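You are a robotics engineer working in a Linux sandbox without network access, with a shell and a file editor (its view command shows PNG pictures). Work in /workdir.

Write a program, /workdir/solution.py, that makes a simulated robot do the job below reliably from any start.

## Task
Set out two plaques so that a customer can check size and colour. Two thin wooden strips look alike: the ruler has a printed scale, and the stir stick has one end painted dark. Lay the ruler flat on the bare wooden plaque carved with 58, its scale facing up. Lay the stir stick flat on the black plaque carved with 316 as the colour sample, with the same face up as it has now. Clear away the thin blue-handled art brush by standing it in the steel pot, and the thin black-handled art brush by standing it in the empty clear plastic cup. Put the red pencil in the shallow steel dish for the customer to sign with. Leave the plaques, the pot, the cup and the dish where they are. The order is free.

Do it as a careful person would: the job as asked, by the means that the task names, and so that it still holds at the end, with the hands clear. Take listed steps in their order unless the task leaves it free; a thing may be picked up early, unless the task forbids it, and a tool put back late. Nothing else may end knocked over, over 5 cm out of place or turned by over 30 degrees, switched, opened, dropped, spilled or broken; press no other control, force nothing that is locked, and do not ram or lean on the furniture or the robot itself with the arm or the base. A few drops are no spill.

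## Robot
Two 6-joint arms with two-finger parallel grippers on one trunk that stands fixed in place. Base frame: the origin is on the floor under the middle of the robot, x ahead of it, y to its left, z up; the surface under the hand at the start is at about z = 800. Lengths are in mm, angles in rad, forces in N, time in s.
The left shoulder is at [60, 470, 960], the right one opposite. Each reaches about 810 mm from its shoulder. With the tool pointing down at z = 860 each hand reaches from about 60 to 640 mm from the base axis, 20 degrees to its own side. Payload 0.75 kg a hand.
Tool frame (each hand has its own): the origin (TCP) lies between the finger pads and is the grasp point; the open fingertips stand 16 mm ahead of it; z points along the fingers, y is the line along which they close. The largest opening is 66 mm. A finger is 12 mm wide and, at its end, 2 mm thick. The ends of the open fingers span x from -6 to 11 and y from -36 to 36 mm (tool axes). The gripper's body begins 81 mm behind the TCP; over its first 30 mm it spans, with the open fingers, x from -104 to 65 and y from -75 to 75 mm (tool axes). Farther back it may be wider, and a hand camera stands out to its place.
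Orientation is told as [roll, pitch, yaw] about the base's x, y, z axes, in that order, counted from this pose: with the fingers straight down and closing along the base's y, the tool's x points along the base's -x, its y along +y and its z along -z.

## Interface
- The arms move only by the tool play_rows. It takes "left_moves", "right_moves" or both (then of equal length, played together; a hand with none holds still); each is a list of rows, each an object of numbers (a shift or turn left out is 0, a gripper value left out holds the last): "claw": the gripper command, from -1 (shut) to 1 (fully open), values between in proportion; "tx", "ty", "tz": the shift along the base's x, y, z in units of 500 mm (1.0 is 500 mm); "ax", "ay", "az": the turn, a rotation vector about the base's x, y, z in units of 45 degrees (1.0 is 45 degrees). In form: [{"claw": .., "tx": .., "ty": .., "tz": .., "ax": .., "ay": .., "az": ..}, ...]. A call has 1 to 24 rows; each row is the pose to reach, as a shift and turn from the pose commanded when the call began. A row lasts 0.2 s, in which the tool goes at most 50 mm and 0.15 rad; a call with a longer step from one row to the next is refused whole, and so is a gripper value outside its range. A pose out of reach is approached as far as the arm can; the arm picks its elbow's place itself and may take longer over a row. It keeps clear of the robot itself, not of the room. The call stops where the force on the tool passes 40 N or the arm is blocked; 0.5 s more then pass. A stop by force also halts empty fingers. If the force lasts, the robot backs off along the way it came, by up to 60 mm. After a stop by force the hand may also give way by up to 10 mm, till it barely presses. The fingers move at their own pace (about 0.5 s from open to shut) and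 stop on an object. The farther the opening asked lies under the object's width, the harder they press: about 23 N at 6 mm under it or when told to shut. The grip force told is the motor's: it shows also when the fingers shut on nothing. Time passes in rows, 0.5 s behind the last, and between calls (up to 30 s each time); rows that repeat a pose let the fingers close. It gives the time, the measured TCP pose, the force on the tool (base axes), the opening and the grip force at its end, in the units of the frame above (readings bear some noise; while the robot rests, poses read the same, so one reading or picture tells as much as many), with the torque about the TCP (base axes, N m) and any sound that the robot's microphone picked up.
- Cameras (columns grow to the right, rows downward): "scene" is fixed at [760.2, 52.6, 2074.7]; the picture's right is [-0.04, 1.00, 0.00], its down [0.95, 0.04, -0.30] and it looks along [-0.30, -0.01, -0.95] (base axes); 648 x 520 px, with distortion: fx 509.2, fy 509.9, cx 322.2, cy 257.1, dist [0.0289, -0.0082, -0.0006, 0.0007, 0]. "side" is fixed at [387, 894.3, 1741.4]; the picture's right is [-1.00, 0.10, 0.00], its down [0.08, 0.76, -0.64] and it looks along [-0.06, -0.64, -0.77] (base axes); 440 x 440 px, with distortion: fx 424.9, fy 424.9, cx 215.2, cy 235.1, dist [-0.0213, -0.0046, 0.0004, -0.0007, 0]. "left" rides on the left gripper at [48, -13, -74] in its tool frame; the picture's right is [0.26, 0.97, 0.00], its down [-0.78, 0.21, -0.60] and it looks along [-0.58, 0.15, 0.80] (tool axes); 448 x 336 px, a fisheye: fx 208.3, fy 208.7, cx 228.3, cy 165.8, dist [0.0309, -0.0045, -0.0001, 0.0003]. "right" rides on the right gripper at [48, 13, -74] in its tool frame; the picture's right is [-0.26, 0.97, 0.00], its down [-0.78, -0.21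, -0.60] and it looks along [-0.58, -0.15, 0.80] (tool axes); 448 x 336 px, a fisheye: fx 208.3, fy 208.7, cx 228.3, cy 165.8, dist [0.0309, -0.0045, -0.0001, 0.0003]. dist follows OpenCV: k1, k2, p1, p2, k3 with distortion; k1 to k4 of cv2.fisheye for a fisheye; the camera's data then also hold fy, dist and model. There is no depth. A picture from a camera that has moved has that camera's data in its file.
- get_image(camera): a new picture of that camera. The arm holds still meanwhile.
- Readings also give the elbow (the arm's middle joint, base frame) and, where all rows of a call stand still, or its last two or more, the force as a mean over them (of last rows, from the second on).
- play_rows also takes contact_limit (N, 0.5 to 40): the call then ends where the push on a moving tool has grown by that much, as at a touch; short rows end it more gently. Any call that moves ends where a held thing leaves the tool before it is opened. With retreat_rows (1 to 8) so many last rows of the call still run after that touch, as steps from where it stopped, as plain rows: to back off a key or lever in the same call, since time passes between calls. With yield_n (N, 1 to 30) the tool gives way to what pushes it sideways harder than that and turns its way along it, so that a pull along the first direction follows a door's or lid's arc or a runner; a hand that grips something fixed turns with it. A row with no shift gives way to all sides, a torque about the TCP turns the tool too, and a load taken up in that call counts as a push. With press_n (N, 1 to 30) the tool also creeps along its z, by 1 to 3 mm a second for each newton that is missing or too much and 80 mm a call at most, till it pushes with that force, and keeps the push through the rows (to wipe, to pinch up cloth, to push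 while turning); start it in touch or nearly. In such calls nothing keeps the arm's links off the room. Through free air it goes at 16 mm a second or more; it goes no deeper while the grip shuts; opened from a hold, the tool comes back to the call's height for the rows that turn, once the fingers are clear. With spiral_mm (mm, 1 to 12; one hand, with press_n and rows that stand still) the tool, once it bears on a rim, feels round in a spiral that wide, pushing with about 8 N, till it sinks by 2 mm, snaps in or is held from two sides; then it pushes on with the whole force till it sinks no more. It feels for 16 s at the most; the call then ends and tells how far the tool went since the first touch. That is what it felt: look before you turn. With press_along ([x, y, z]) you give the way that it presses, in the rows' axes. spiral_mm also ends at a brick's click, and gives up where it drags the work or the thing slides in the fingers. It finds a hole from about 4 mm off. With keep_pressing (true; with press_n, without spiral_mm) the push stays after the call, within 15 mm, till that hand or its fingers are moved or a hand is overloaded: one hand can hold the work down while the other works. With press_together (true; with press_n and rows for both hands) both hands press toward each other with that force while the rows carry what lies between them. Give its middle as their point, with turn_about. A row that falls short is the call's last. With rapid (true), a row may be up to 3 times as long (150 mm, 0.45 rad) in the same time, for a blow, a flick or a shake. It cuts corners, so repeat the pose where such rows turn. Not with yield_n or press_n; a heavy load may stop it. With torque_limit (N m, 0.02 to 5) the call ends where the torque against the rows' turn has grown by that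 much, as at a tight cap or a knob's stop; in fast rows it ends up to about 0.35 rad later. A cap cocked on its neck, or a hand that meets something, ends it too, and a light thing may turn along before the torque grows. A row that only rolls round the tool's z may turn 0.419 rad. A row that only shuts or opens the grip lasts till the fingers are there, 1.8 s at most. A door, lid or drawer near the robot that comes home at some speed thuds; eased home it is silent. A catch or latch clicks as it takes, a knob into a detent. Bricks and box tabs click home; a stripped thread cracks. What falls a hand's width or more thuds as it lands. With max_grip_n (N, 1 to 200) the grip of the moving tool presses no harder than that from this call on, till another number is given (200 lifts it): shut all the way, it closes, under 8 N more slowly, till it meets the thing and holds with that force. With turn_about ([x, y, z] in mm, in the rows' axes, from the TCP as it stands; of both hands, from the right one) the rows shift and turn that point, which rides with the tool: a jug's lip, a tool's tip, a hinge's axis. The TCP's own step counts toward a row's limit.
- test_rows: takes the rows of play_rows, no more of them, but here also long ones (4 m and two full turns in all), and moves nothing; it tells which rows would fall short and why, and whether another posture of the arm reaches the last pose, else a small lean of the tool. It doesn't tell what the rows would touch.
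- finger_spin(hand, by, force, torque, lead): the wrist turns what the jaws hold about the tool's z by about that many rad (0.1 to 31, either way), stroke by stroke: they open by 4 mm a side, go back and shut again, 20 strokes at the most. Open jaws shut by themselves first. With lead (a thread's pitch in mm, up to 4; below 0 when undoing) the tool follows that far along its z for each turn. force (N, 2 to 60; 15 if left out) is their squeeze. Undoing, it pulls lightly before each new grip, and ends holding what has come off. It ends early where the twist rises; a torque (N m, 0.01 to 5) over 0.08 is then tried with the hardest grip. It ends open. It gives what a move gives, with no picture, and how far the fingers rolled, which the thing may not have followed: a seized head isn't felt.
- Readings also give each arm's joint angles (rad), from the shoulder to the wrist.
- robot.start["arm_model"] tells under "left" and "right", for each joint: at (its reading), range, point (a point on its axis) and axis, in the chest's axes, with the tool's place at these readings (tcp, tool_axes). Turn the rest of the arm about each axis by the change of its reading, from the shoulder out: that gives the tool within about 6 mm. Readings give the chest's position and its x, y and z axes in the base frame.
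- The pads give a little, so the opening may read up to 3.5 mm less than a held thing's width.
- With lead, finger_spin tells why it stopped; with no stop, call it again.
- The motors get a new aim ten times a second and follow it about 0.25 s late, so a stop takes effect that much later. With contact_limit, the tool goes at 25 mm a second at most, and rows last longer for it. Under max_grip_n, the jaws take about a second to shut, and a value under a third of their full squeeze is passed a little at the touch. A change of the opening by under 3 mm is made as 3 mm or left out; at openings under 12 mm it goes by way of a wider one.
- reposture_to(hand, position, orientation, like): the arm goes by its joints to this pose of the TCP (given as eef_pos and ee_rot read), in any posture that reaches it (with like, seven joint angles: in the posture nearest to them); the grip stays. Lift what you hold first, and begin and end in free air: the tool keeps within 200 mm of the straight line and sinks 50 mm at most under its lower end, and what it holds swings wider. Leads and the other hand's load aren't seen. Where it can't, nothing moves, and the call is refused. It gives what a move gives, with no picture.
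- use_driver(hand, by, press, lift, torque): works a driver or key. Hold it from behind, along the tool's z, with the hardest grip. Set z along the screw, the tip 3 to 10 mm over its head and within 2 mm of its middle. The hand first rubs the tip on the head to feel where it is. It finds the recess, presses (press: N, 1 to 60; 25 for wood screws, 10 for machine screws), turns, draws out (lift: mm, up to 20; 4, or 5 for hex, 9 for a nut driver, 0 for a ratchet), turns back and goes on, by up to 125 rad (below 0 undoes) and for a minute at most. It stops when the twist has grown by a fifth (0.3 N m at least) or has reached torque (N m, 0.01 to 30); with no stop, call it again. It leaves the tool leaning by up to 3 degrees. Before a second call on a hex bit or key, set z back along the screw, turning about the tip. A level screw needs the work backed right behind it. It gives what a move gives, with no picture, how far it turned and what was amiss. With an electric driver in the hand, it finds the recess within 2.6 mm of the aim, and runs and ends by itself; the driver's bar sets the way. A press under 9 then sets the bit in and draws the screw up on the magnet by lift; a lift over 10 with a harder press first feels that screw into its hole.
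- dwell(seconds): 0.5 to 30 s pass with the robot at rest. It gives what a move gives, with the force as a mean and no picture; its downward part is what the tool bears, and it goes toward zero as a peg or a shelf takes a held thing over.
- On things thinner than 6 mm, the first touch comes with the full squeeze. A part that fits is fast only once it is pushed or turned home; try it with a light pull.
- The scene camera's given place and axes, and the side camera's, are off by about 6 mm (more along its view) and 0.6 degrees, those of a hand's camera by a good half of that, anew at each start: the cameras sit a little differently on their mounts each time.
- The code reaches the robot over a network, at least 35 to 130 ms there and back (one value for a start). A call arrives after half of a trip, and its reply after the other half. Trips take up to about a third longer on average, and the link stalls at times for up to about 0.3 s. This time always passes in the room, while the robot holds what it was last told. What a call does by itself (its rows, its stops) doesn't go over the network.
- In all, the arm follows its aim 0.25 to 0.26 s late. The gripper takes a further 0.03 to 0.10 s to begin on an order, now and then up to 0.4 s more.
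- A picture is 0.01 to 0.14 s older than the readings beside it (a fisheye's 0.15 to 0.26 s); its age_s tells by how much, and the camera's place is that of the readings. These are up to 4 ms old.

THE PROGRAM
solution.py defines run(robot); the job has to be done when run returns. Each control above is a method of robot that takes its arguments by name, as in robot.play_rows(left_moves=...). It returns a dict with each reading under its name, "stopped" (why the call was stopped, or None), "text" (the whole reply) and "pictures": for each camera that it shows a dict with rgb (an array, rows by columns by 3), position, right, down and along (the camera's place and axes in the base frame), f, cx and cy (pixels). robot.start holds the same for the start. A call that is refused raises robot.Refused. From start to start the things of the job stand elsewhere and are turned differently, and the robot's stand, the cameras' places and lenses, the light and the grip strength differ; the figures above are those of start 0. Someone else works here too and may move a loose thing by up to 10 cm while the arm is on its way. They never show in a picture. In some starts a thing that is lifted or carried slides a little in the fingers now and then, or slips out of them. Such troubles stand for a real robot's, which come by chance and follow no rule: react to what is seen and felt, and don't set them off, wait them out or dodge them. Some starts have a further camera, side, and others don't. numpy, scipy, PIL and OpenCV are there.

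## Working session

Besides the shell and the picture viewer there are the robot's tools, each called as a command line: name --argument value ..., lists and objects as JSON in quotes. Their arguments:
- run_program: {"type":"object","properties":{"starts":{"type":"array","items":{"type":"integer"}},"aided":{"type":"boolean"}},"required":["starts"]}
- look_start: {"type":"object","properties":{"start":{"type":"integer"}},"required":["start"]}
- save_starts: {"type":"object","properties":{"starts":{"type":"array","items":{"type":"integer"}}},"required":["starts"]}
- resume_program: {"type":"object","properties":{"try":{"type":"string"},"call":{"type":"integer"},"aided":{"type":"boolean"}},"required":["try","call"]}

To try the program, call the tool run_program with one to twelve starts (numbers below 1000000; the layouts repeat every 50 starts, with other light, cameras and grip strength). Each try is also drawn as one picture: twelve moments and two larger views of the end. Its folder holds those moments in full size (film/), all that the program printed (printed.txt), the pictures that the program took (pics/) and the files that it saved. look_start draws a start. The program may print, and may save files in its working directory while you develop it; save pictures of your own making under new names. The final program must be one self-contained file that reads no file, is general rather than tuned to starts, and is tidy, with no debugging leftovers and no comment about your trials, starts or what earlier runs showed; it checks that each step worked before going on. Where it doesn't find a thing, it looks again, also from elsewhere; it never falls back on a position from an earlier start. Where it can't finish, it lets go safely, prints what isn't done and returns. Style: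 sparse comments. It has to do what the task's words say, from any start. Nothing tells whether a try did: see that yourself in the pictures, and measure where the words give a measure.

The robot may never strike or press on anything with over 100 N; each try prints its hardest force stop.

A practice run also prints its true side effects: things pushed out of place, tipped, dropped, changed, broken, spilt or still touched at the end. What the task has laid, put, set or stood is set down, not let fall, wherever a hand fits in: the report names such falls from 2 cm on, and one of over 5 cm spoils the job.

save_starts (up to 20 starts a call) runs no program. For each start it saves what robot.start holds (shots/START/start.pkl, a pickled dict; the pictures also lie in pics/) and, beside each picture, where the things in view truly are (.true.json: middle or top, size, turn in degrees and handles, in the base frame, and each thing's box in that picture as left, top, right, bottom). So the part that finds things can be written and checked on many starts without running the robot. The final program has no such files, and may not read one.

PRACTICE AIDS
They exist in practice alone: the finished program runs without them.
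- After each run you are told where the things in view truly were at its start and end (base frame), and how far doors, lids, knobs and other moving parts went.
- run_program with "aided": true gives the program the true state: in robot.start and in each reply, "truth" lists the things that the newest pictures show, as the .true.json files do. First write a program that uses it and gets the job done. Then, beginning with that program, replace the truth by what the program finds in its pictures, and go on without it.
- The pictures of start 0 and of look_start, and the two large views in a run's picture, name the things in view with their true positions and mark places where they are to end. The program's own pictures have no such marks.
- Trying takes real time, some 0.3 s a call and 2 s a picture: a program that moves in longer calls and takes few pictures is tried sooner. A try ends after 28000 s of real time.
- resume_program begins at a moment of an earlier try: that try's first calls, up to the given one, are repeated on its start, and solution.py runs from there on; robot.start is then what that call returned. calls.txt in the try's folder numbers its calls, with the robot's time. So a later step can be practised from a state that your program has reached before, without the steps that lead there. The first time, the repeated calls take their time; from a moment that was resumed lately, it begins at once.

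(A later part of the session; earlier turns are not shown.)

```bash
cd /workdir; cat src/e_plan.py
```

```text
# ---------------------------------------------------------------- choosing grasps, places and ways

HOVER, PLATFORM_FRONT = 100.0, 175.0
PARKED = {hand: Pose([105, -225 * side, 1100], rot_z(1.39 * side) @ DOWN) for hand, side in SIDE.items()}


class Setback(Exception):
    """A step did not work out, so the table has to be looked over again."""


@dataclasses.dataclass
class Plan:
    """grasp: the tool in the thing's frame; goal: the thing in the target's frame; entry: from there to the way in."""

    cost: float
    hand: str
    thing: Thing
    target: Thing
    grasp: Pose
    goal: Pose = None
    entry: np.ndarray = None
    means: str = "carry"


def jaw_gap(thing):
    return thing.width + (16 if isinstance(thing, Slab) else 19)


def is_deep(target):
    return isinstance(target, Vessel) and target.height > target.rim


def table_spot(pose):
    spot = Thing("table")
    spot.pose = pose
    return spot


@contextlib.contextmanager
def supposing(thing, pose):
    start, thing.pose = thing.pose, pose
    try:
        yield
    finally:
        thing.pose = start


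def cheapest(plans):
    return min(filter(None, plans), key=lambda plan: plan.cost, default=None)


def grasp_at(spot, pitch, turn, lean=0):
    """The tool in a thing's frame, fingertips on the ground. Where room is short, it leans and stands aside."""
    R = rot_x(-lean) @ rot_z(turn) @ rot_y(pitch) @ DOWN
    return Pose(vectors(spot, 40 * lean, 4.9 * np.abs(np.sin(pitch)) + 14 * np.abs(lean)) - R @ FINGERTIP, R)


def lowest_tip(tools, opening):
    """The height of the lowest corner of the fingertips."""
    return tools.place(FINGERTIP + combinations((-4.9, 4.9), (-opening / 2, opening / 2), [0]).T)[..., 2].min(-1)


def grasps(thing, target):
    """The ways to grasp a thing, and what each costs."""
    pitches, turns, leans = np.radians([-30, -20, -10, 0, 10, 20, 30]), (0, np.pi), (0, -0.1, 0.1)
    if isinstance(thing, Slab):
        spot, pitch, turn, lean = combinations(np.arange(-120, 121, 15), pitches * 0.75, turns, [0])
        cost = (spot / 25) ** 2 + (pitch / 0.1) ** 2
    elif is_deep(target):
        spot, pitch, turn, lean = combinations((5, 15, 25, 35, 47), pitches, turns, leans)
        cost = ((spot - 15) / 8) ** 2 + (pitch / 0.3) ** 2 + 4 * (turn == 0)
    else:
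        spot, pitch, turn, lean = combinations(np.arange(-50, 51, 12.5), pitches, turns, leans)
        cost = ((spot + 15 * np.cos(turn)) / 22) ** 2 + (pitch / 0.25) ** 2
    return grasp_at(spot, pitch, turn, lean), cost + 6 * (lean != 0)


def somersault(strip, grasp):
    """Tool poses in a strip's frame: three raise it by one end till it hangs, the rest lay it on its other face."""
    spot, half = grasp.place(FINGERTIP)[0], strip.length / 2
    radius, angles = abs(spot) + half, np.linspace(0.35, np.pi / 2, 10)
    x = np.r_[abs(spot) - 20, abs(spot) - 70, [40] * 7, half - radius * np.sin(angles)]
    z = np.r_[120, 220, [radius + 18] * 7, radius * np.cos(angles) + 3]
    swing = np.r_[0, 0, np.linspace(0, 0.9, 7), 0.9 - 0.7 * ramp(angles, 1, np.pi / 2)]
    R = rot_y(-np.sign(spot) * swing) @ grasp.R
    return Pose(vectors(np.sign(spot) * x, 0, z) - R @ FINGERTIP, R)


def goals(thing, target):
    """Poses in the target's frame at which to let the thing go, the ways in and what each costs."""
    if isinstance(target, Slab):
        tilts = np.radians(np.arange(-21, 22, 7))
        along, across, tilt, turn = combinations((-20, 0, 20), np.arange(-30, 31, 10), tilts, (0, np.pi))
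        height = target.height + 2.5 + (thing.width / 2 + 7) * np.abs(np.sin(tilt))
        poses = Pose(vectors(along, across, height), rot_x(tilt) @ rot_z(turn))
        return poses, vectors(0 * along, 0, 35), (along / 25) ** 2 + (across / 16) ** 2 + (tilt / 0.2) ** 2
    if not isinstance(target, Vessel):
        return Pose([[0, 0, 2]], np.eye(3)), vectors(0, 0, [35]), np.zeros(1)
    headings = np.linspace(0, 2 * np.pi, 24, endpoint=False)
    if is_deep(target):
        heading, turn = combinations(headings, [0])
        foot, depth = np.array([13 - target.foot, 0, 12]), target.height - 12
        slope = np.arctan2(depth, target.foot + target.rim - 30)
        entry = rot_z(heading) @ np.array([-0.7 * foot[0], 0, depth + 30])
    else:
        heading, turn = combinations(headings, (0, np.pi))
        foot = np.array([22 - target.foot, 0, 12])
        slope = np.arctan2(target.height - 3, target.foot + target.rim - 24)
        entry = vectors(0 * heading, 0, target.height + 15)
    leaning = Pose(rot_z(heading) @ foot, rot_z(heading) @ rot_y(-slope))
    return leaning @ Pose(vectors(thing.length / 2, 0 * turn, -thing.height / 2), rot_z(turn)), entry, 0 * heading


def between(start, end, step):
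    """Poses along the straight line, without the first."""
    twist = start.twist_to(end)
    count = int(norm(twist[:3]) / step) + 1
    return [start.twisted(twist * share) for share in np.arange(1, count + 1) / count]


def stack(poses):
    return Pose(np.stack([pose.p for pose in poses]), np.stack([pose.R for pose in poses]))


def sweep(hand, stops, shift, turn):
    """Joint angles from stop to stop, in steps that move the tool by no more than shift and turn."""
    steps = []
    for start, end in zip(stops, stops[1:]):
        tools = tool_at(hand, np.linspace(start, end, 13))
        turns = np.arccos(np.clip((dots(tools.R[1:], tools.R[:-1]).sum(-1) - 1) / 2, -1, 1))
        count = int(12 * max(norm(np.diff(tools.p, axis=0)).max() / shift, turns.max() / turn)) + 1
        steps += list(np.linspace(start, end, count + 1)[1:])
    return np.array(steps)


def raised(hand, tool, height):
    """The pose lifted to that height, drawn in and tilted as far as the arm's reach and joints ask."""
    wrist = tool.p + (height - tool.p[2]) * UP - HAND * tool.R[:, 2] - shoulder(hand)
    excess = max(0, norm(wrist[:2]) - np.sqrt(max(580 ** 2 - wrist[2] ** 2, 0)))
    joints = joints_for(hand, Pose(np.r_[tool.p[:2] - excess * unit(wrist[:2]), height], tool.R))
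    return tool_at(hand, np.minimum(joints, HIGHEST + 0.03))


def crowding(gap):
    return np.where(gap > 2.5, (np.maximum(16 - gap, 0) / 4) ** 2, np.inf)


class Planner:
    def __init__(self, world):
        self.world = world
        self.setbacks = collections.Counter()
        self.platform_front = PLATFORM_FRONT
        self.rng = np.random.default_rng(0)

    def effort(self, hand, tools):
        return strain(joints_for(hand, tools.shifted(-self.world.footing(hand))))

    def gaps(self, points, ignore=()):
        """How far each point is from the things, the robot's platform and the arms' feet."""
        x, y, z = np.moveaxis(points, -1, 0)
        radial = np.hypot(x - shoulder("left")[0], np.abs(y) - shoulder("left")[1])
        gaps = np.min([np.hypot(np.maximum(beside, 0), np.maximum(z - top, 0))
                       for beside, top in ((x - self.platform_front, 835), (radial - 112, 905), (radial - 65, 990))], 0)
        for thing in self.world.known():
            if thing not in ignore and not isinstance(thing, Border):
                gaps = np.minimum(gaps, thing.distance(points))
        return gaps

    def clearance(self, hand, joints, opening, thing=None, grip=None, touching=None):
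        """The narrowest gap in each posture. With touching, the fingertips and load may meet that and the table."""
        middles, radii = arm_balls(hand, joints, opening)
        big = radii > 10
        fine, fine_radii, bulk = middles[..., ~big, :], radii[~big], middles[..., big, :]
        if grip:
            load, load_radii = thing.balls()
            fine = np.concatenate([fine, (tool_at(hand, joints) @ grip).place(load)], -2)
            fine_radii = np.r_[fine_radii, load_radii]
        fine_gaps = self.gaps(fine, (thing, touching))
        if touching is None:
            fine_gaps = np.minimum(fine_gaps, fine[..., 2] - TABLE)
        idle, idle_radii = self.world.arm(other(hand))
        bulk_gaps = np.minimum.reduce([
            self.gaps(bulk, [thing]), bulk[..., 2] - TABLE,
            (norm(bulk[..., None, :] - idle[idle_radii > 22]) - idle_radii[idle_radii > 22]).min(-1) - 15])
        return np.minimum((fine_gaps - fine_radii).min(-1), (bulk_gaps - radii[big]).min(-1) - 3)

    def bed(self, thing):
        """The plaque on which a thing lies flat, or else the thing itself."""
        plaques = [under for under in self.world.known() if getattr(under, "jagged", 0) and thing.pose.R[2, 2] > 0.995
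                   and thing.pose.p[2] > TABLE + under.height - 3 and under.distance(thing.pose.p) < 10]
        return plaques[0] if plaques else thing

    def descent_cost(self, hand, thing, tools, opening):
        steps = tools[:, None].shifted(np.outer([0, 12, 30, 60, HOVER], UP))
        gap = self.clearance(hand, joints_for(hand, steps), opening, thing, touching=self.bed(thing)).min(-1)
        efforts = self.effort(hand, steps)
        possible = np.isfinite(efforts[:, 3]) & (lowest_tip(tools, opening) > TABLE - 2)
        return crowding(gap) + efforts[:, 0] + np.where(possible, 0, np.inf)

    def delivery_cost(self, hand, thing, target, tool, grip, entry):
        way_in = tool.shifted(np.outer(np.linspace(0, 1, 6), entry))
        way_out = tool.shifted(np.outer([0, -25, -50], tool.R[:, 2]))
        gap = min(self.clearance(hand, joints_for(hand, way_in), thing.width, thing, grip, target).min(),
                  self.clearance(hand, joints_for(hand, way_out), jaw_gap(thing) + 10, thing, touching=target).min())
        return crowding(gap - 4) + 0.5 * self.effort(hand, way_in).max() + 0.1 * self.effort(hand, way_out).max()

    def deliveries(self, hand, thing, target, holds, costs):
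        """The cheapest plan that takes one of these grasps on to the target."""
        poses, entries, goal_costs = goals(thing, target)
        tools = (target.pose @ poses)[None] @ holds[:, None]
        swing = np.abs(joints_for(hand, tools) - joints_for(hand, thing.pose @ holds)[:, None])[..., 3:].sum(-1)
        total = costs[:, None] + goal_costs + self.effort(hand, tools) + 0.25 * swing
        best = None
        for index in np.argsort(total, axis=None)[:500]:
            i, j = np.unravel_index(index, total.shape)
            if total[i, j] >= (best.cost if best else np.inf):
                break
            entry = target.pose.R @ entries[j]
            cost = total[i, j] + self.delivery_cost(hand, thing, target, tools[i, j], holds[i].inverse(), entry)
            if cost < (best.cost if best else np.inf):
                best = Plan(cost, hand, thing, target, holds[i], poses[j], entries[j])
        return best

    def direct(self, thing, target):
        holds, costs = grasps(thing, target)
        costs += self.rng.uniform(0, 3, len(costs)) * max(self.setbacks[thing] - 1, 0)
        plans = []
        for hand in SIDE:
            usable = np.flatnonzero(np.isfinite(self.effort(hand, thing.pose @ holds)))
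            if len(usable):
                total = costs[usable] + self.descent_cost(hand, thing, thing.pose @ holds[usable], jaw_gap(thing))
                plans.append(self.deliveries(hand, thing, target, holds[usable], total))
        return cheapest(plans)

    def onward(self, hand, target):
        """The plan for a thing that is already in the hand."""
        holds = stack([self.world.grip(hand).inverse()])
        return self.deliveries(hand, self.world.held[hand], target, holds, np.zeros(1))

    def free_spots(self, thing, top):
        """Empty places on the table for the thing, each as a target, with the room around it."""
        x, y, yaw = combinations(np.arange(260, 521, 30), np.arange(-560, 561, 30), np.radians(np.arange(0, 360, 30)))
        poses = Pose(vectors(x, y, TABLE), rot_z(yaw))
        points = poses.place(thing.balls()[0][::2])
        room = np.minimum(self.gaps(points, [thing]), top.room(thing)[top.cell(points)]).min(-1)
        return poses[room > 14], room[room > 14]

    def turn_over(self, thing, target):
        """The plan that turns a strip over, end for end, where it lies on the table."""
        plans = []
        for hand, end, turn in itertools.product(SIDE, (-1, 1), (0, np.pi)):
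            grasp = grasp_at(end * (thing.length / 2 - 13), 0.2 * end * np.cos(turn), turn)
            tools = thing.pose @ somersault(thing, grasp)
            gap = self.clearance(hand, joints_for(hand, tools), jaw_gap(thing), thing, touching=thing).min()
            swept = thing.pose.place(vectors(end * (thing.length / 2 + np.array([10, 50, 90])), 0, [20, 60, 100]))
            cost = (self.descent_cost(hand, thing, stack([thing.pose @ grasp]), jaw_gap(thing))[0]
                    + self.effort(hand, tools).max() + crowding(gap - 3)
                    + crowding(self.gaps(swept, [thing]).min() - 15))
            if np.isfinite(cost) and thing.pose.p[2] < TABLE + 1:
                plans.append(Plan(cost, hand, thing, target, grasp, means="turn"))
        return cheapest(plans)

    def next_step(self, thing, target):
        return self.turn_over(thing, target) if thing.overturned else self.direct(thing, target)

    def relay(self, thing, target, top):
        """The first leg of the cheapest way to the target by way of a free spot on the table."""
        poses, room = self.free_spots(thing, top)
        holds, costs = grasps(thing, target)
        nearest = min(SIDE, key=lambda hand: norm(shoulder(hand) - target.pose.p))
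        first = min(SIDE, key=lambda hand: norm(shoulder(hand) - thing.pose.p))
        easiest = np.argsort(costs)[:4]
        rough = (self.effort(nearest, poses[:, None] @ holds[easiest]) + costs[easiest]).min(-1)
        rough += (np.maximum(norm(poses.p - shoulder(first)) - 540, 0) / 25) ** 2 + (np.maximum(50 - room, 0) / 12) ** 2
        rough += thing.overturned * (np.maximum(norm(poses.p - shoulder(nearest)) - 420, 0) / 20) ** 2
        best = None
        for index in np.argsort(rough + norm(poses.p - thing.pose.p) / 300)[:25]:
            leg = self.direct(thing, table_spot(poses[index]))
            with supposing(thing, poses[index]):
                rest = leg and self.next_step(thing, target)
            if rest:
                leg.cost += rest.cost + (max(50 - room[index], 0) / 12) ** 2 + 10
                best = cheapest([best, leg])
                if best.cost < 20:
                    break
        return best

    def drag(self, thing, target):
        """The plan that pulls a strip clear with the shut fingertips, where there is no room to grip it."""
        start, plans = Pose([*thing.pose.p[:2], TABLE], rot_z(thing.pose.yaw)), []
        turn, pitch = combinations((0, np.pi), (-0.2, 0, 0.2))
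        R = start.R @ rot_z(turn) @ rot_y(pitch) @ DOWN
        tools = Pose(thing.pose.place(thing.height * UP) - R @ FINGERTIP, R)
        costs = {hand: self.descent_cost(hand, thing, tools, 0) + (pitch / 0.1) ** 2 for hand in SIDE}
        hand = min(SIDE, key=lambda hand: costs[hand].min())
        for x, y in combinations((-45, 0, 45), (-40, -22, 0, 22, 40)).T:
            end = start @ Pose([x, y, 0], np.eye(3))
            gaps = self.gaps(stack([start] + between(start, end, 10)).place(thing.balls()[0]), [thing]).min(-1)
            with supposing(thing, end):
                rest = min(gaps) > min(gaps[0] - 1, 4) and end.p[0] > 265 and self.direct(thing, target)
            if rest and np.isfinite(costs[hand].min()):
                press = thing.pose.inverse() @ tools[costs[hand].argmin()]
                cost = costs[hand].min() + rest.cost + np.hypot(x, y) / 15 + 25
                plans.append(Plan(cost, hand, thing, target, press, end, end.p - start.p, "drag"))
        return cheapest(plans)

    def plan(self, thing, target, top):
        plan = self.next_step(thing, target)
        if not plan or plan.cost > 14:
            plan = cheapest([plan, self.relay(thing, target, top)])
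        if not plan and isinstance(thing, Slab) and not self.direct(thing, target):
            plan = self.drag(thing, target)
        return plan

    def route(self, hand, end, opening):
        """Tool poses that lead to the end through free air, as low as is safe."""
        world = self.world
        start, thing = world.tool(hand), world.held[hand]
        best, lowest = None, np.inf
        for rise in (None, 0, 25, 55, 90, 130, 180, 240, 300):
            stops = [end]
            if rise is not None:
                up, over = (raised(hand, pose, max(start.p[2], end.p[2]) + rise) for pose in (start, end))
                stops = between(start, up, 40) + [over] + between(over, end, 40)
            joints = sweep(hand, joints_for(hand, stack([start] + stops)), 14, 0.08)
            gaps = self.clearance(hand, joints, opening, thing, thing and world.grip(hand))
            cost = ((np.maximum(28 - gaps, 0) / 10) ** 4).sum() / 4 + (rise or 0) / 25 + 0.3 * (rise is not None)
            if cost < lowest and gaps.min() > min(3, gaps[0] - 2, gaps[-1] - 2) and joints[:, 4].min() > 0.15:
                best, lowest = stops, cost
        if best is None:
            raise Setback("no free way")
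        return best
```

```bash
cd /workdir; cat src/g_job.py; cat dev/fleck7.py dev/fleck8.py; cat dev/tturn.py; sed -n 55,140p dev/flipexp.py
```

```text
# ---------------------------------------------------------------- the job

TARGETS = {"ruler": "bare plaque", "stir stick": "black plaque", "pencil": "dish",
           "blue brush": "pot", "black brush": "cup"}
LOOKOUTS = [(hand, Pose([x, -y * SIDE[hand], 1090], DOWN)) for x, y in ((280, 400), (330, 150)) for hand in SIDE]
MOST_SETBACKS, MOST_ROUNDS = 9, 50


class Job:
    def __init__(self, robot):
        self.robot = robot
        views = {hand: View(robot.start["pictures"][hand]) for hand in SIDE}
        self.world = World({hand: read_pose(robot.start, hand).inverse() @ view.pose for hand, view in views.items()})
        self.things = self.world.things
        self.targets = {self.things[name]: self.things[target] for name, target in TARGETS.items()}
        self.arms = {hand: Arm(robot, self.world, hand) for hand in SIDE}
        self.planner = Planner(self.world)
        self.top = None
        self.records, self.taken_at = {}, {}
        self.practised, self.in_place, self.handled, self.regripped, self.sought = (set() for _ in range(5))
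        for hand, view in views.items():
            self.world.align(hand, view)

    # ------------------------------------------------------------ looking

    def picture(self, camera):
        view = View(self.robot.get_image(camera=camera)["pictures"][camera])
        if camera in SIDE:
            self.world.moved(camera, view.pose @ self.world.mounts[camera].inverse())
        return view

    def look(self, camera):
        return self.world.look(camera, self.picture(camera))

    def find(self, things, camera, view, top, shown, least=0.35):
        """Searches a picture for the things and checks their outlines; those that aren't there lose their pose."""
        found = top.long_things([thing for thing in things if not isinstance(thing, Vessel)], shown)
        found.update({thing.name: top.vessel(thing, shown) for thing in things if isinstance(thing, Vessel)})
        for thing in things:
            score, *place = found[thing.name]
            thing.pose, thing.settled = None, False
            if score > least:
                self.world.put(thing, place, self.world.seat(thing, place) if thing in self.handled else FLAT)
        seen = self.world.look(camera, view) if things else None
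        for thing in things:
            needed = 0.75 if camera in SIDE else 0.45 if found[thing.name][0] < 0.7 else 0.2
            if seen[thing.name].refutes(needed, 8):
                thing.pose = None

    def remember(self, thing, view):
        """Keeps the last picture from before a thing was handled, and the cells where it has lain since."""
        if thing not in self.handled or thing not in self.records:
            self.records[thing] = view, False
        earlier, footprint = self.records[thing]
        self.records[thing] = earlier, footprint | (thing.distance(self.top.points(TABLE + 3)) < 10)

    def trace(self, thing, view):
        """Tells from what has changed since a thing's record whether it is in its place now, or where else."""
        target, now, laid, share = self.targets[thing], self.top.view, thing.settled, 0
        earlier, footprint = self.records[thing]
        if target.pose:
            poses = target.pose @ target.resting_poses(thing)
            inner, outer = (now.changes(earlier, poses.place(thing.balls()[0][4:] * [1, width, 1])).mean(-1)
                            for width in (0.6, 1.4))
            share, resting = inner.max(), poses[(inner + outer).argmax()]
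        if share < 0.6 or not laid or thing not in self.in_place:
            shown = np.maximum(now.changes(earlier, self.top.points(TABLE + 3)), footprint)
            for done in self.targets:
                if done.settled and done is not thing:
                    shown *= done.distance(self.top.points(done.pose.p[2])) > 12
            self.find([thing], "scene", view, self.top, shown, 0.8 if laid and share >= 0.6 else 0.35)
        if share < 0.6 or thing.pose and not thing.settled and not target.holds(thing):
            self.in_place.discard(thing)
            return
        self.in_place.add(thing)
        if laid or isinstance(thing, Rod) or self.planner.setbacks[thing] > 3:
            thing.pose, thing.settled = resting, True
        else:
            # A strip that fell onto its plaque is taken up again. The search tells best how it lies lengthwise.
            if thing.pose:
                found = resting.inverse() @ thing.pose
                resting = resting @ Pose([found.p[0], 0, 0], rot_z(np.pi * (found.R[0, 0] < 0)))
            self.world.put(thing, [*resting.p[:2], resting.yaw], Pose(resting.p * UP, np.eye(3)))

    def survey(self):
        """Brings what is known of every thing up to date, with the arms out of the scene camera's way."""
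        self.park()
        world, view = self.world, self.picture("scene")
        seen = world.look("scene", view)
        self.top = TopView(world.true_view("scene", view))
        astray = [thing for thing in [*self.targets.values(), *self.targets]
                  if not is_there(seen, thing, 0.7 if thing in self.targets else 0.45)]
        for axis, name in enumerate(("near edge", "side edge")):
            border = None if self.things[name].pose else self.top.border(axis)
            if border:
                world.put(self.things[name], border[0])
                self.things[name].length = border[1]
        self.find([thing for thing in astray if thing not in self.records], "scene", view, self.top, self.top.seen)
        # Rods first, as a strip may have come to rest on one.
        for thing in sorted(astray, key=lambda thing: isinstance(thing, Slab)):
            if thing in self.records:
                self.trace(thing, view)
        for thing in self.targets:
            if thing.pose and not thing.settled and thing.seat.p[2] < TABLE + 1:
                self.remember(thing, view)
        if set(self.lost()) - self.sought:
            self.look_around()
        self.sought = set(self.lost())

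    def lost(self):
        return [thing for thing in [*self.targets.values(), *self.targets] if not thing.pose]

    def find_from(self, hand, view, things):
        """Searches the table below a hand's camera, leaving out what other things cover."""
        top = TopView(self.world.true_view(hand, view))
        points, eye = top.points(TABLE).reshape(-1, 3), top.view.pose.p
        rays = unit(points - eye)
        shown = self.world.sight(hand, top.view)(points) & (rays[:, 2] < -0.55)
        for known in self.world.known():
            if known not in things:
                shown[shown] = np.isinf(known.crossing(eye, rays[shown]))
        self.find(things, hand, view, top, ndimage.binary_erosion(shown.reshape(top.seen.shape), iterations=2), 0.5)

    def look_around(self):
        for hand, lookout in LOOKOUTS:
            if self.lost():
                self.travel(self.arms[hand], lookout, 66)
                view = self.picture(hand)
                self.world.look(hand, view)
                self.find_from(hand, view, self.lost())
                self.park()

    def confirm(self, hand, thing):
        view = self.picture(hand)
        state = self.world.state()
        if not is_there(self.world.look_at(hand, view, thing), thing, 0.6):
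            self.world.restore(state)
            if self.planner.setbacks[thing] and self.arms[hand].tool.p[2] > TABLE + HOVER / 2:
                self.find_from(hand, view, [thing])
            raise Setback(f"the {thing.name} is not where it was")
        return self.world.true_view(hand, view)

    def check_face(self, hand, thing, view):
        if thing.seems_overturned(view, self.world.sight(hand, view), self.world.tool(hand)) != thing.overturned:
            thing.overturned = not thing.overturned
            raise Setback(f"the {thing.name} lies {'upside down' if thing.overturned else 'the right way up'}")

    def check_grip(self, hand, seen):
        """The marks along a rod may be too faint to see, so their absence counts only once."""
        thing = self.world.held[hand]
        slid = isinstance(thing, Rod) and thing not in self.regripped and seen[thing.name, "ends"].refutes(0.25, 3)
        if slid or seen[thing.name, "sides"].refutes(0.5, 5) or self.world.swing(hand) > 0.2:
            self.regripped.add(thing)
            raise Setback(f"the {thing.name} has shifted in the fingers")

    def check_delivery(self, hand, target):
        seen = self.look(hand)
        if target in self.targets.values():
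            self.check_grip(hand, seen)
            if seen[target.name].refutes(0.35, 15) or self.look("scene")[target.name].refutes(0.35, 6):
                raise Setback(f"the {target.name} is not where it was")

    # ------------------------------------------------------------ moving

    def travel(self, arm, pose, opening=None):
        stops = self.planner.route(arm.hand, pose, max(arm.opening, opening or 0))
        arm.follow(stops, 28 if self.world.held[arm.hand] else 42, opening)

    def cross_high(self, arm, end):
        """Goes up and across to above the end, so that a load that swings down in the fingers catches on nothing."""
        for pose in (arm.tool, end):
            self.travel(arm, raised(arm.hand, pose, TABLE + 290))

    def park(self):
        for hand, arm in self.arms.items():
            if not arm.is_at(PARKED[hand], 30) and not self.world.held[hand]:
                self.travel(arm, PARKED[hand], 66)

    def approach(self, plan, opening):
        """Comes down on a thing step by step, looking at it on the way, until the fingertips touch."""
        arm, thing = self.arms[plan.hand], plan.thing

        def above(height):
            return (thing.pose @ plan.grasp).shifted(height * UP)

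        if plan.hand not in self.practised:
            self.travel(arm, raised(plan.hand, above(0), TABLE + 220), jaw_gap(thing))
            self.confirm(plan.hand, thing)
            self.practised.add(plan.hand)
        self.travel(arm, raised(plan.hand, above(0), above(HOVER).p[2]), opening)
        self.confirm(plan.hand, thing)
        arm.settle(above(35), 4)
        for _ in range(3):
            arm.settle(above(11), 1.3)
            view = self.confirm(plan.hand, thing)
            if arm.is_at(above(11), 2.2):
                break
        self.check_face(plan.hand, thing, view)
        self.handled.add(thing)
        self.in_place.discard(thing)
        arm.touch(above(0))

    def drag(self, plan):
        arm = self.arms[plan.hand]
        self.approach(plan, 0)
        arm.follow(between(arm.tool, arm.tool.shifted(plan.entry), 10), step=4, push=LIGHT_PUSH)
        arm.slide(arm.tool.shifted(45 * UP), 10)

    def pick(self, plan):
        arm, thing = self.arms[plan.hand], plan.thing
        self.approach(plan, jaw_gap(thing))
        arm.grip()
        if not 0.45 * thing.width < arm.opening < thing.width + 4:
            raise Setback(f"the fingers did not get hold of the {thing.name}")
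        self.world.loosen(self.planner.bed(thing).name, [6, 6, 0.02])
        self.world.take(plan.hand, thing)
        self.taken_at[plan.hand] = arm.tool
        arm.slide(arm.tool.shifted(35 * UP), 10)
        self.look(plan.hand)

    def turn_over(self, plan):
        arm, thing = self.arms[plan.hand], plan.thing
        way = list(thing.pose @ somersault(thing, plan.grasp))
        self.pick(plan)
        with arm.loose_grip():
            arm.follow(way[:3])
        arm.follow(way[3:])
        thing.overturned = False
        self.let_go(arm)

    def deliver(self, plan):
        hand, thing, target = plan.hand, plan.thing, plan.target
        arm, world = self.arms[hand], self.world

        def on_way(share):
            return target.pose @ plan.goal.shifted(share * plan.entry) @ world.grip(hand).inverse()

        if isinstance(thing, Rod):
            self.cross_high(arm, on_way(1))
        if isinstance(target, Vessel):
            self.check_grip(hand, self.look(hand))
        self.travel(arm, on_way(1))
        self.check_delivery(hand, target)
        if isinstance(target, Vessel):
            arm.settle(on_way(1), 3)
            arm.settle(on_way(0.4), 3)
            self.check_delivery(hand, target)
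            arm.settle(on_way(0.12), 2, tries=3)
            arm.settle(on_way(0), 2.5, tries=2)
        else:
            jutting = max(0, TABLE + target.height + 1 - lowest_tip(on_way(0), thing.width))
            arm.settle(on_way(0.4).shifted(jutting * UP), 3)
            arm.settle(on_way(0).shifted(jutting * UP), 1.5, tries=3)
        thing.settled = target in self.targets.values()
        self.let_go(arm)

    def let_go(self, arm):
        thing, self.world.held[arm.hand] = self.world.held[arm.hand], None
        if not thing.settled:
            place = [*thing.pose.p[:2], thing.pose.yaw]
            self.world.put(thing, place, self.world.seat(thing, place))
        arm.set_opening(thing.width + (11 if isinstance(thing, Slab) else 20))
        arm.slide(arm.tool.shifted(-50 * arm.tool.R[:, 2]), 12)

    def put_back(self):
        """Lays what a hand still holds down where it was taken from."""
        for hand, arm in self.arms.items():
            if self.world.held[hand]:
                place = self.taken_at[hand]
                self.cross_high(arm, place)
                self.travel(arm, place.shifted(35 * UP))
                arm.settle(place.shifted(14 * UP), 3)
                arm.settle(place.shifted(2.5 * UP), 1.5, tries=3)
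                self.let_go(arm)

    def back_off(self):
        """After a setback: frees the fingers of whatever they have caught, and lifts the hands."""
        for hand, arm in self.arms.items():
            if arm.tool.p[2] < TABLE + 250:
                if not self.world.held[hand] and arm.opening > 2:
                    arm.set_opening(arm.opening + 10 * arm.squeezing)
                arm.slide(raised(hand, arm.tool, arm.tool.p[2] + 60), 10)

    # ------------------------------------------------------------ deciding

    def next_plan(self):
        planner = self.planner
        waiting = [thing for thing, target in self.targets.items()
                   if thing.pose and target.pose and not thing.settled and planner.setbacks[thing] < MOST_SETBACKS]
        plans = []
        for thing in sorted(waiting, key=lambda thing: planner.setbacks[thing] // 3):
            plans.append(planner.plan(thing, self.targets[thing], self.top))
            if plans[-1] and plans[-1].cost < 22:
                break
        if waiting and not any(plans) and planner.platform_front == PLATFORM_FRONT:
            # The cameras' errors can make a thing seem nearer to the platform than it is.
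            planner.platform_front -= 10
            return self.next_plan()
        return cheapest(plans)

    def carry(self, plan):
        self.pick(plan)
        onward = self.planner.onward(plan.hand, plan.target)
        if not onward:
            raise Setback(f"the {plan.thing.name} cannot be taken on as it lies in the fingers")
        self.deliver(onward)

    def work(self):
        for _ in range(MOST_ROUNDS):
            plan = None
            try:
                self.put_back()
                self.survey()
                plan = self.next_plan()
                if not plan:
                    break
                {"carry": self.carry, "drag": self.drag, "turn": self.turn_over}[plan.means](plan)
            except (Setback, np.linalg.LinAlgError) as setback:
                print(f"Trying again: {setback}.")
                self.planner.setbacks[plan and plan.thing] += 1
                with contextlib.suppress(Setback):
                    self.back_off()

    def wind_up(self):
        for step in (self.put_back, self.back_off, self.park):
            with contextlib.suppress(Setback):
                step()


def is_there(seen, thing, share):
    outline, ends = seen[thing.name], seen[thing.name, "ends"]
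    return outline.confirms(share - 0.15 * ends.confirms(0.8, 3), 8) and not ends.refutes(0.25, 3)


def run(robot):
    job = Job(robot)
    job.work()
    job.wind_up()
    for thing, target in job.targets.items():
        if thing not in job.in_place or thing.overturned:
            print(f"Not done: the {thing.name} is not in its place at the {target.name}.")
from fleck5 import *
t=make_things()['stir stick']; C=collections.Counter(); import time; t0=time.time()
for s in S:
    t.pose=s['P']; r=t.flecked_side(s['v'],s['sees'],s['T']); mid=abs(s['tip'][0])<70
    C[s['flip'],'mid' if mid else 'end',r]+=1
    if r!=(1 if s['flip'] else -1) and mid: print(s['run'],s['call'],s['flip'],r,s['tip'].round(),spreads(s,sig=6,reach=70))
    t.pose=s['P']@Pose([0,0,0],rot_z(np.pi)); C['reversed',t.flecked_side(s['v'],s['sees'],s['T'])]+=1
    for dy in (-.6,.6):
        t.pose=s['P']@Pose([8*dy,dy,0],np.eye(3)); C['off',s['flip'],t.flecked_side(s['v'],s['sees'],s['T'])]+=mid
for k in sorted(C,key=str): print(k,C[k])
print((time.time()-t0)/len(S)/4)
import sol,inspect,textwrap
from fleck5 import *
src=textwrap.dedent(inspect.getsource(Stick.flecked_side)).replace('if usable.sum() < 90','usable &= (spots>W[0])&(spots<W[1]); N[0]=usable.sum()\n    if usable.sum() < 20')
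W=[0,0]; N=[0]; g=dict(vars(sol),W=W,N=N); exec(src,g); fs=g['flecked_side']
t=make_things()['stir stick']; C=collections.defaultdict(collections.Counter)
for s in S:
    t.pose=s['P']
    for L in (25,35,45,60):
        for a in range(-100,60,7):
            W[:]=a,a+L; r=fs(t,s['v'],s['sees'],s['T']); C[s['flip'],N[0]//15*15][r]+=1
for k in sorted(C): print(k,dict(C[k]))
W[:]=-999,999; H=collections.Counter()
for s in samples(['0*']):
    h=s['P'].local(s['T'].p)
    if h[2]<=50 or s['held'] or h[2]>150: continue
    t.pose=s['P']; H[(s['truth']['tilt'] if s['truth'] else 0)>90,abs(h[0])<70,t.flecked_side(s['v'],sees_of(s),s['T'])]+=1
print('hover',sorted(H.items()))
from tplan import *
for s in map(int,sys.argv[1:]) if len(sys.argv)>1 else range(40):
    w=truth_world(s); pl=Planner(w); top=TopView(View(load(s)['pictures']['scene'])); o=[]; t0=time.time()
    for n in ('ruler','stir stick','pencil','blue brush','black brush'):
        top.bare|=w.things[n].distance(top.points(TABLE))<25
    x=top.GRID[...,0]; b=top.border(0); top.bare|=(x>(b[0][0] if b else 250))&(x<420)&(np.abs(top.GRID[...,1])<560)
    for n in ('stir stick','pencil','blue brush','black brush'):
        th=w.things[n]; tn=TARGETS[n]; p=pl.plan(th,w.things[tn],top)
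        if p and p.target.name=='table': th.pose=p.target.pose; p=pl.plan(th,w.things[tn],top)
        if p: th.pose=p.target.pose@p.goal; th.settled=True
    t0=time.time()
    n='ruler'; th=w.things[n]; th.overturned=True; home=th.pose
    for k in range(2):
        if k: tg=w.things[TARGETS[n]].pose; w.put(th,[*tg.p[:2],tg.yaw],Pose([0,0,819],np.eye(3)))
        p=pl.plan(th,w.things[TARGETS[n]],top)
        o.append('NONE' if not p else f"{p.hand[0]} {p.means} {p.cost:.0f}"+(f" {p.target.pose.p[:2]}" if p.means=='carry' else ''))
    print(s,' | '.join(o),f'{time.time()-t0:.1f}s',flush=True)
_wrap(Arm, 'touch', lambda a, r, p: _log(' touched', p.twist_to(a.tool)[:3]))
_wrap(Arm, 'set_opening', lambda a, r, o, *x, **k: _log(' jaws', o, '->', a.opening, _STATE['move'][a.hand + '_grip_force'], a.tool.p, _STATE['move']['text'][-90:].replace('\n', ' ') if 'ound' in _STATE['move']['text'] else ''))
def _show(p):
    g = p.grasp
    return f"{p.thing.name}>{p.target.name} {p.hand} cost {p.cost:.0f} spot {g.place(FINGERTIP)[0]:.0f} pitch {np.degrees(np.arcsin(g.R[0, 2])):.0f} lean {g.R[1, 2]:.2f} flip {int(g.R[0, 0] > 0)} goal {p.goal and p.goal.p} {p.means}"
_wrap(Job, 'pick', before=lambda j, p, *a: _log('PICK', _show(p)))
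_wrap(Job, 'deliver', before=lambda j, p: _log('DELIVER', _show(p)))
_wrap(Job, 'drag', before=lambda j, p: _log('DRAG', _show(p), p.entry))
_wrap(Ruler, 'seems_overturned', lambda t, r, *a: _log('RULER OVERTURNED', r))
_wrap(Stick, 'flecked_side', lambda t, r, *a: _log('FLECKED', r, 'true tilt', (_truth(t) or {}).get('tilt')))
_wrap(TopView, 'long_things', lambda t, r, *a: r and _log('FOUND', {k: np.round(v, 2).tolist() for k, v in r.items()}))
_wrap(TopView, 'vessel', lambda t, r, v, *a: _log('FOUND', v.name, np.round(r, 2).tolist()))
_wrap(View, 'changes', lambda v, r, e, p: p.shape[1] < 100 and _STATE.setdefault('shares', []).append(f"{r.mean(-1).max():.2f}"))
_wrap(World, 'seat', lambda w, r, t, p: _log('SEAT', t.name, r.p[2].round(1), np.degrees(turn_of(r.R))))
def _a_survey(j, r, *a, **k):
    o = []
    for t in j.things.values():
        x = t.pose and _truth(t)
        if x: o.append(f"{t.name[:7]}{'*' * t.settled} {(t.pose.p[:2] - x['centre'][:2]).round()}")
        elif not t.pose: o.append(t.name + ' LOST')
    _log('SURVEY', ' '.join(o), 'shares', *_STATE.pop('shares', []))
_wrap(Job, 'survey', _a_survey)
_init = Setback.__init__
def _sb(s, *a): _init(s, *a); _log('SETBACK', *a)
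Setback.__init__ = _sb
_run = run
def run(robot):
    t0 = time.process_time()
    try:
        _run(_Proxy(robot))
    except Exception:
        _log(traceback.format_exc()); print(traceback.format_exc())
    finally:
        _log('cpu', time.process_time() - t0)
        open('log.txt', 'w').write('\n'.join(_LOG) + '\n')
        pickle.dump((robot.start, _CALLS, _STATE.get('ims')), open('calls.pkl', 'wb'))

# experiment: the whole job, but after the stick's first close view it is turned over once, unknown to the job
_cf, _turn = Job.check_face, Job.turn_over
def _check(j, hand, t, view):
    if t.name == 'stir stick' and _STATE.get('phase') == 'turning':
        return
    _cf(j, hand, t, view)
    if t.name == 'stir stick' and 'phase' not in _STATE:
        _STATE['phase'] = 'turning'; t.overturned = True
        raise Setback('EXPERIMENT turn it')
def _turned(j, plan):
    try:
        _turn(j, plan)
    finally:
        if plan.thing.name == 'stir stick' and _STATE.get('phase') == 'turning':
            _STATE['phase'] = 'done'; plan.thing.overturned = False; _log('EXPERIMENT over')
Job.check_face, Job.turn_over = _check, _turned
```

```bash
cd /workdir; ls runs | tail -12; cat runs/053_start4025/log.txt | cut -c1-260 | grep -v "^ *LOOK" | tail -70; cat dev/fleck5.py | head -50
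```

```text
052_start4008
052_start4010
052_start4011
053_start4000
053_start4012
053_start4013
053_start4016
053_start4018
053_start4020
053_start4025
053_start4043
replay
[158] look right blackpl:8/8 bluebru:52/52 e:6/6 fingers:40/40 nearedg:7/7  dr [ 0.1 -0.1 -0.2][0.1 0.2 0. ]
[159]  move r  [351.  25. 819.] err [-0.1 -0.8  0.3] [-0.  -0.3  0.2] F [2.4, 3.3, 4.6] o 27.7 t 273.4
[160]  press [346.7, 29.7, 818.7] [0.5, 0.5, 12.2] 28.4 274.8
[160]  touched [ 0.4 -0.9  0.8]
[161]  press [342.7, 31.0, 818.7] [-5.2, -5.8, 4.1] 7.9 276.2
[161]  jaws 0 -> 7.9 33.0 [347.3  25.7 818.3] 
[162]  move r  [347.  26. 853.] err [3.4 0.6 2.5] [-0.  -0.2 -0.1] F [-1.0, 0.2, -8.4] o 7.9 t 278.3
[163] look right blackpl:20/20 bluebru:11/11 e:3/3 nearedg:8/8  dr [-0.1 -0.  -0.5][ 0. -0.  0.] grip [-0.6  0.  -0.2][-0.5  0.1  0.1] est-true [ 5.  -7.8 -1. ] tilt -0/12 yaw -90/-91.0
[163] DELIVER blue brush>pot right cost 1 spot 15 pitch -10 lean 0.01 flip 1 goal [ 28.9  -7.7 108.6] carry
[164]  move r  [ 315.  -29. 1090.] err [ 1.5 -1.3 -2.9] [-0.2 -0.  -0.3] F [0.6, -0.1, -8.1] o 7.9 t 281.3
[165]  move r  [ 543. -126. 1090.] err [-2.4  0.7 -0. ] [-0.1  0.3 -0.1] F [1.1, 2.6, 6.8] o 7.6 t 286.8
[166] look right barepla:34/34 bluebru:11/11 e:3/3 sideedg:11/11  dr [-0.1 -0.1 -0.8][0.1 0.  0.1] grip [-0.6  0.  -0.1][-0.4  0.1  0. ] est-true [ 7.8 -8.5 -0.3] tilt 61/62 yaw -15/-16.0
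[167]  move r  [ 543. -126. 1053.] err [-0.7 -0.1 -0.7] [-0.3  0.4 -0.1] F [2.5, 4.3, 5.3] o 7.6 t 288.3
[168] look right barepla:38/38 bluebru:11/11 e:3/3 pot:0/1 sideedg:1/1  dr [ 0.3 -0.3 -0.4][-0. -0.  0.] grip [-0.6  0.  -0. ][-0.3  0.1  0. ] est-true [ 7.5 -8.5 -0.6] tilt 61/62 yaw -15/-16.0
[169] look scene barepla:32/45 blackbr:32/32 e:9/9 blackpl:56/56 dish:45/46 nearedg:66/66 pot:11/12 sideedg:28/28 
[170]  move r  [ 532. -124.  979.] err [-1.   2.4  3.5] [-0.4 -0.2  0.1] F [1.1, 2.5, 4.8] o 7.9 t 290.8
[171] look right barepla:47/47 blackpl:34/34 bluebru:11/11 e:3/3 pot:0/1  dr [ 0.1 -0.  -0.3][ 0.  0. -0.] grip [-0.6  0.  -0.2][0.  0.2 0. ] est-true [ 7.2 -9.  -0.7] tilt 62/63 yaw -15/-16.0
[172] look scene barepla:33/46 blackbr:35/35 e:9/9 blackpl:56/56 cup:5/5 dish:45/46 nearedg:66/66 pot:9/9 sideedg:28/28 
[173]  move r  [ 527. -123.  944.] err [-2.  -1.  -1.5] [ 0.   0.1 -0.1] F [2.6, 2.3, 5.2] o 7.9 t 292.5
[174]  move r  [ 527. -123.  944.] err [-0.3  1.3  0.5] [-0.  -0.1  0.2] F [-4.9, -6.8, 2.3] o 7.9 t 293.6
[175]  move r  [ 525. -122.  930.] err [-0.2 -0.1 -1.5] [ 0.  -0.5 -0. ] F [2.3, 2.4, 5.1] o 7.9 t 294.7
[176]  jaws 28.8 -> 28.8 0.1 [ 524.5 -122.2  928.2] 
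[177]  move r  [ 487. -112.  959.] err [ 1.8 -1.4  2.4] [ 0.3  0.1 -0.2] F [11.0, 15.0, -3.6] o 28.8 t 298.7
[178]  move r  [ 105. -225. 1100.] err [ 0.6  1.9 -1.5] [-0.3 -0.1  0.5] F [3.5, 11.3, 4.7] o 65.9 t 303.0
[179] look scene barepla:34/47 blackbr:35/35 e:9/9 blackpl:56/56 cup:31/41 dish:45/46 nearedg:74/74 pot:18/21 sideedg:28/28 
[179] FOUND {'blue brush': [0.61, 509.68, -140.2, 5.55]}
[179] look scene barepla:34/47 blackbr:35/35 e:9/9 blackpl:56/56 cup:31/41 dish:45/46 nearedg:74/74 pot:19/22 sideedg:28/28 
[179] FOUND {'stir stick': [0.31, 599.86, -227.52, 2.36]}
[179] look scene barepla:34/47 blackbr:35/35 e:9/9 blackpl:56/56 cup:32/41 dish:45/46 nearedg:74/74 pot:19/21 sideedg:28/28 
[179] SURVEY ruler* [  5. -10.] stir stick LOST bare pl [  5. -12.] black p [  5. -10.] blue br* [ 12. -14.] black b [ 4. -7.] pencil* [12.  7.] pot [ 5. -6.] cup [ 5. -7.] dish [ 6. -7.] shares 1.00 1.00 1.00 1.00 1.00 0.92 0.00 0.00
[179] PICK black brush>cup right cost 1 spot 15 pitch -10 lean 0.00 flip 1 goal [-46.2   0.  101. ] carry
[181]  move r  [ 321. -414.  918.] err [-1.8 -0.5  0.6] [-0.3  0.1 -0.2] F [1.1, 1.2, 6.5] o 28.1 t 312.2
[182] look right barepla:10/10 blackbr:54/54 e:6/6 fingers:35/40 nearedg:27/27 sideedg:2/2  dr [ 0.2 -0.7  0.4][-0.1 -0.1 -0. ]
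[183]  move r  [ 322. -412.  853.] err [2.8 0.1 0.9] [ 0.2 -0.3 -0.1] F [2.0, 0.4, 5.9] o 28.1 t 314.4
[184]  move r  [ 322. -412.  829.] err [-1.3  0.3  0.2] [-0.1  0.2  0.1] F [2.7, 1.0, 6.3] o 28.1 t 315.6
[185]  move r  [ 322. -412.  829.] err [-0.5 -0.5 -1.8] [-0.  -0.1 -0.1] F [0.0, 1.3, 3.2] o 28.1 t 316.8
[186] look right blackbr:50/52 e:5/6 fingers:39/40 nearedg:22/22 sideedg:3/3  dr [-0.2 -0.7  0.2][ 0.1 -0.  -0.1]
[187]  move r  [ 322. -410.  829.] err [0.3 1.3 1. ] [-0.2  0.1  0.3] F [-7.4, -4.3, -0.2] o 28.1 t 317.9
[188]  move r  [ 322. -410.  829.] err [-0.5 -0.7 -0.3] [ 0.1  0.2 -0.2] F [3.3, 3.3, 4.6] o 28.1 t 318.9
[189] look right blackbr:50/52 e:5/6 fingers:39/40 nearedg:22/22 sideedg:3/3  dr [ 0.  -0.3 -0. ][ 0. -0. -0.]
[190]  move r  [ 322. -410.  819.] err [0.7 1.5 2.5] [-0.2 -0.3  0.3] F [2.1, 0.1, 6.5] o 28.1 t 320.3
[191]  press [318.3, -400.8, 817.7] [1.0, 1.2, 14.0] 28.1 321.7
[192]  press [318.1, -400.8, 817.7] [3.5, 0.0, 9.5] 27.7 323.0
[192]  touched [1.2 1.6 0.2]
[193]  press [315.4, -400.5, 817.5] [-2.6, 1.0, 5.9] 7.6 324.4
[193]  jaws 0 -> 7.6 33.0 [ 320.1 -407.9  817.5] 
[194]  move r  [ 320. -408.  853.] err [2.8 0.9 1.2] [ 0.4 -0.4 -0.4] F [0.1, -2.5, -9.3] o 7.6 t 326.2
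[195] look right blackbr:10/11 e:2/3 nearedg:9/9  dr [-0. -0.  0.][-0.  0. -0.] grip [ 1.3 -0.   0.1][ 0.7 -0.  -0. ] est-true [ 4.7 -2.4 -0.8] tilt 1/7 yaw 87/87.0
[195] DELIVER black brush>cup right cost 1 spot 16 pitch -10 lean -0.01 flip 1 goal [-46.2   0.  101. ] carry
[196]  move r  [ 323. -408. 1090.] err [-2.2 -0.5 -0.1] [-0.3 -0.4  0. ] F [1.7, 0.1, -7.8] o 7.6 t 329.3
[197]  move r  [ 327. -195. 1078.] err [ 3.8  1.5 -0.1] [-0.2 -0.1 -0.1] F [-14.8, -10.1, -8.2] o 7.6 t 334.6
[198] look right barepla:3/3 blackbr:11/11 e:3/3 nearedg:14/14  dr [ 0.9  0.1 -0.3][-0.  -0.2 -0.2] grip [ 2.  -0.   0.3][ 0.4 -0.1 -0. ] est-true [ 0.1 -8.2  4.9] tilt 49/49 yaw -180/-179.0
[199]  move r  [ 313. -213. 1026.] err [-1.2 -0.  -0.9] [-0.1  0.5  0.1] F [4.3, 1.9, 5.9] o 7.6 t 336.2
[200] look right barepla:5/5 blackbr:9/11 e:2/3 cup:2/2  dr [-0.   0.5  0.1][ 0.  -0.1  0. ] grip [ 1.9 -0.   0.1][ 0.3 -0.  -0.1] est-true [ 1.1 -7.4  5.7] tilt 55/56 yaw -180/-180.0
[201] look scene barepla:34/47 blackpl:56/56 cup:29/35 dish:45/46 nearedg:60/60 pot:20/21 sideedg:28/28 
[202]  move r  [ 322. -213.  964.] err [ 0.5 -1.   2.8] [-0.  -0.1  0.2] F [2.7, 1.3, 5.3] o 7.6 t 338.7
[203] look right blackbr:11/11 e:3/3 cup:2/2 nearedg:6/6  dr [-0.2  0.2 -0.4][-0. -0. -0.] grip [ 1.7 -0.   0.2][ 0.4 -0.  -0.1] est-true [-0.1 -7.2  4.8] tilt 55/55 yaw -180/-180.0
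[204] look scene barepla:34/47 blackpl:56/56 cup:22/26 dish:45/46 nearedg:60/60 pot:20/21 sideedg:28/28 
[205]  move r  [ 327. -213.  935.] err [ 1.5 -0.1 -1.3] [ 0.  -0.2  0.2] F [1.6, 1.6, 4.8] o 7.6 t 340.3
[206]  move r  [ 328. -213.  923.] err [ 0.3 -1.3  0.3] [-0.2  0.3 -0.1] F [2.9, 1.7, 6.4] o 7.6 t 341.3
[207]  jaws 28.8 -> 28.4 0.0 [ 328.8 -214.1  923.4] 
[208]  move r  [ 364. -214.  959.] err [-0.4  2.1 -0.1] [ 0.2 -0.1 -0.1] F [-17.5, -9.2, -1.7] o 28.4 t 345.5
[209]  move r  [ 105. -225. 1100.] err [ 1.5 -3.6 -1.3] [0.1 0.2 0.2] F [2.7, 9.5, 7.5] o 65.5 t 350.4
[210] look scene barepla:34/47 blackpl:56/56 cup:35/39 dish:44/46 nearedg:74/74 pot:20/21 sideedg:28/28 
[210] FOUND {'black brush': [0.75, 297.33, -246.52, 3.46]}
[210] look scene barepla:35/47 blackpl:56/56 cup:36/41 dish:44/46 nearedg:74/74 pot:20/21 sideedg:28/28 
[210] FOUND {'stir stick': [0.31, 599.86, -227.52, 2.36]}
[210] look scene barepla:35/47 blackpl:56/56 cup:34/39 dish:44/46 nearedg:74/74 pot:20/21 sideedg:28/28 
[210] SURVEY ruler* [  5. -10.] stir stick LOST bare pl [  5. -12.] black p [  5. -10.] blue br* [ 13. -14.] black b* [-7.  1.] pencil* [ -1. -14.] pot [ 5. -6.] cup [ 5. -7.] dish [ 6. -7.] shares 1.00 1.00 1.00 1.00 1.00 1.00 1.00 0.91 0.00 0.00
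[210] cpu 37.977993846
from fleck import *
import warnings; warnings.simplefilter('ignore')
S=[]
for s in samples(['0*']):
    h=s['P'].local(s['T'].p)
    if h[2]>50 or s['held']: continue
    s['flip']=(s['truth']['tilt'] if s['truth'] else 0)>90; s['sees']=sees_of(s); s['tip']=s['P'].local(s['T'].place(FINGERTIP)); S.append(s)
def spreads(s,skip=14,reach=55,win=41,sig=2.5,lo=8,hi=19,q=None,xmax=58):
    v,P=s['v'],s['P']
    side,inset,x=np.meshgrid((-1,1),np.arange(-3,3.1,0.25),XS,indexing='ij')
    pts=P.place(vectors(x,side*(13.5-inset),4).reshape(-1,3)).reshape(*x.shape,3)
    shade=ndimage.gaussian_filter1d(v.colours(v.project(pts.reshape(-1,len(XS),3))).mean(-1).reshape(x.shape),sig)
    dips=(ndimage.grey_closing(shade,(1,1,win))-shade)/shade[:,-1:]
    f=np.maximum(dips[:,lo:hi].max(1)-np.maximum(dips[:,:3].mean(1),dips[:,-3:].mean(1)),0)
    edge=pts[:,12]; away=norm(edge-v.pose.p)
    ok=(s['sees'](edge.reshape(-1,3)).reshape(2,-1)&(away<away.min()+reach)).all(0)&(XS<xmax)
    ok=ndimage.binary_erosion(ok,np.ones(9))&(np.abs(XS-s['tip'][0])>skip)
    if ok.sum()<90: return np.full(2,np.nan)
    f=f[:,ok]
    return f.std(1) if q is None else np.percentile(f,q,axis=1)-np.percentile(f,30,axis=1)
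def ev(**k):
    F=np.array([spreads(s,**k) for s in S]); fl=np.array([s['flip'] for s in S]); r=F[:,1]/F[:,0]; good=np.isfinite(r)
    w=np.argsort(-np.where(good&~fl,r,0))[:3]; b=np.argsort(np.where(good&fl,r,9))[:2]
    print(k,'n',(good&~fl).sum(),(good&fl).sum(),'nan',(~good).sum(),'ratio',np.percentile(r[good&~fl],[50,95,100]).round(2),np.percentile(r[good&fl],[0,10,50,100]).round(2),
      'lvl',np.percentile(F[good&~fl,1],[50,95,100]).round(3),np.percentile(F[good&fl,1],[0,50]).round(3),'other',np.percentile(F[good,0],[0,5,50]).round(3),[S[i]['run'][4:]+':'+str(S[i]['call']) for i in [*w,*b]])
if __name__=='__main__':
    for k in (dict(skip=0),{},dict(skip=18),dict(reach=45),dict(reach=70),dict(win=31),dict(sig=4),dict(sig=1.5),dict(lo=10,hi=17),dict(q=85),dict(q=90),dict(skip=0,q=80)): ev(**k)
```

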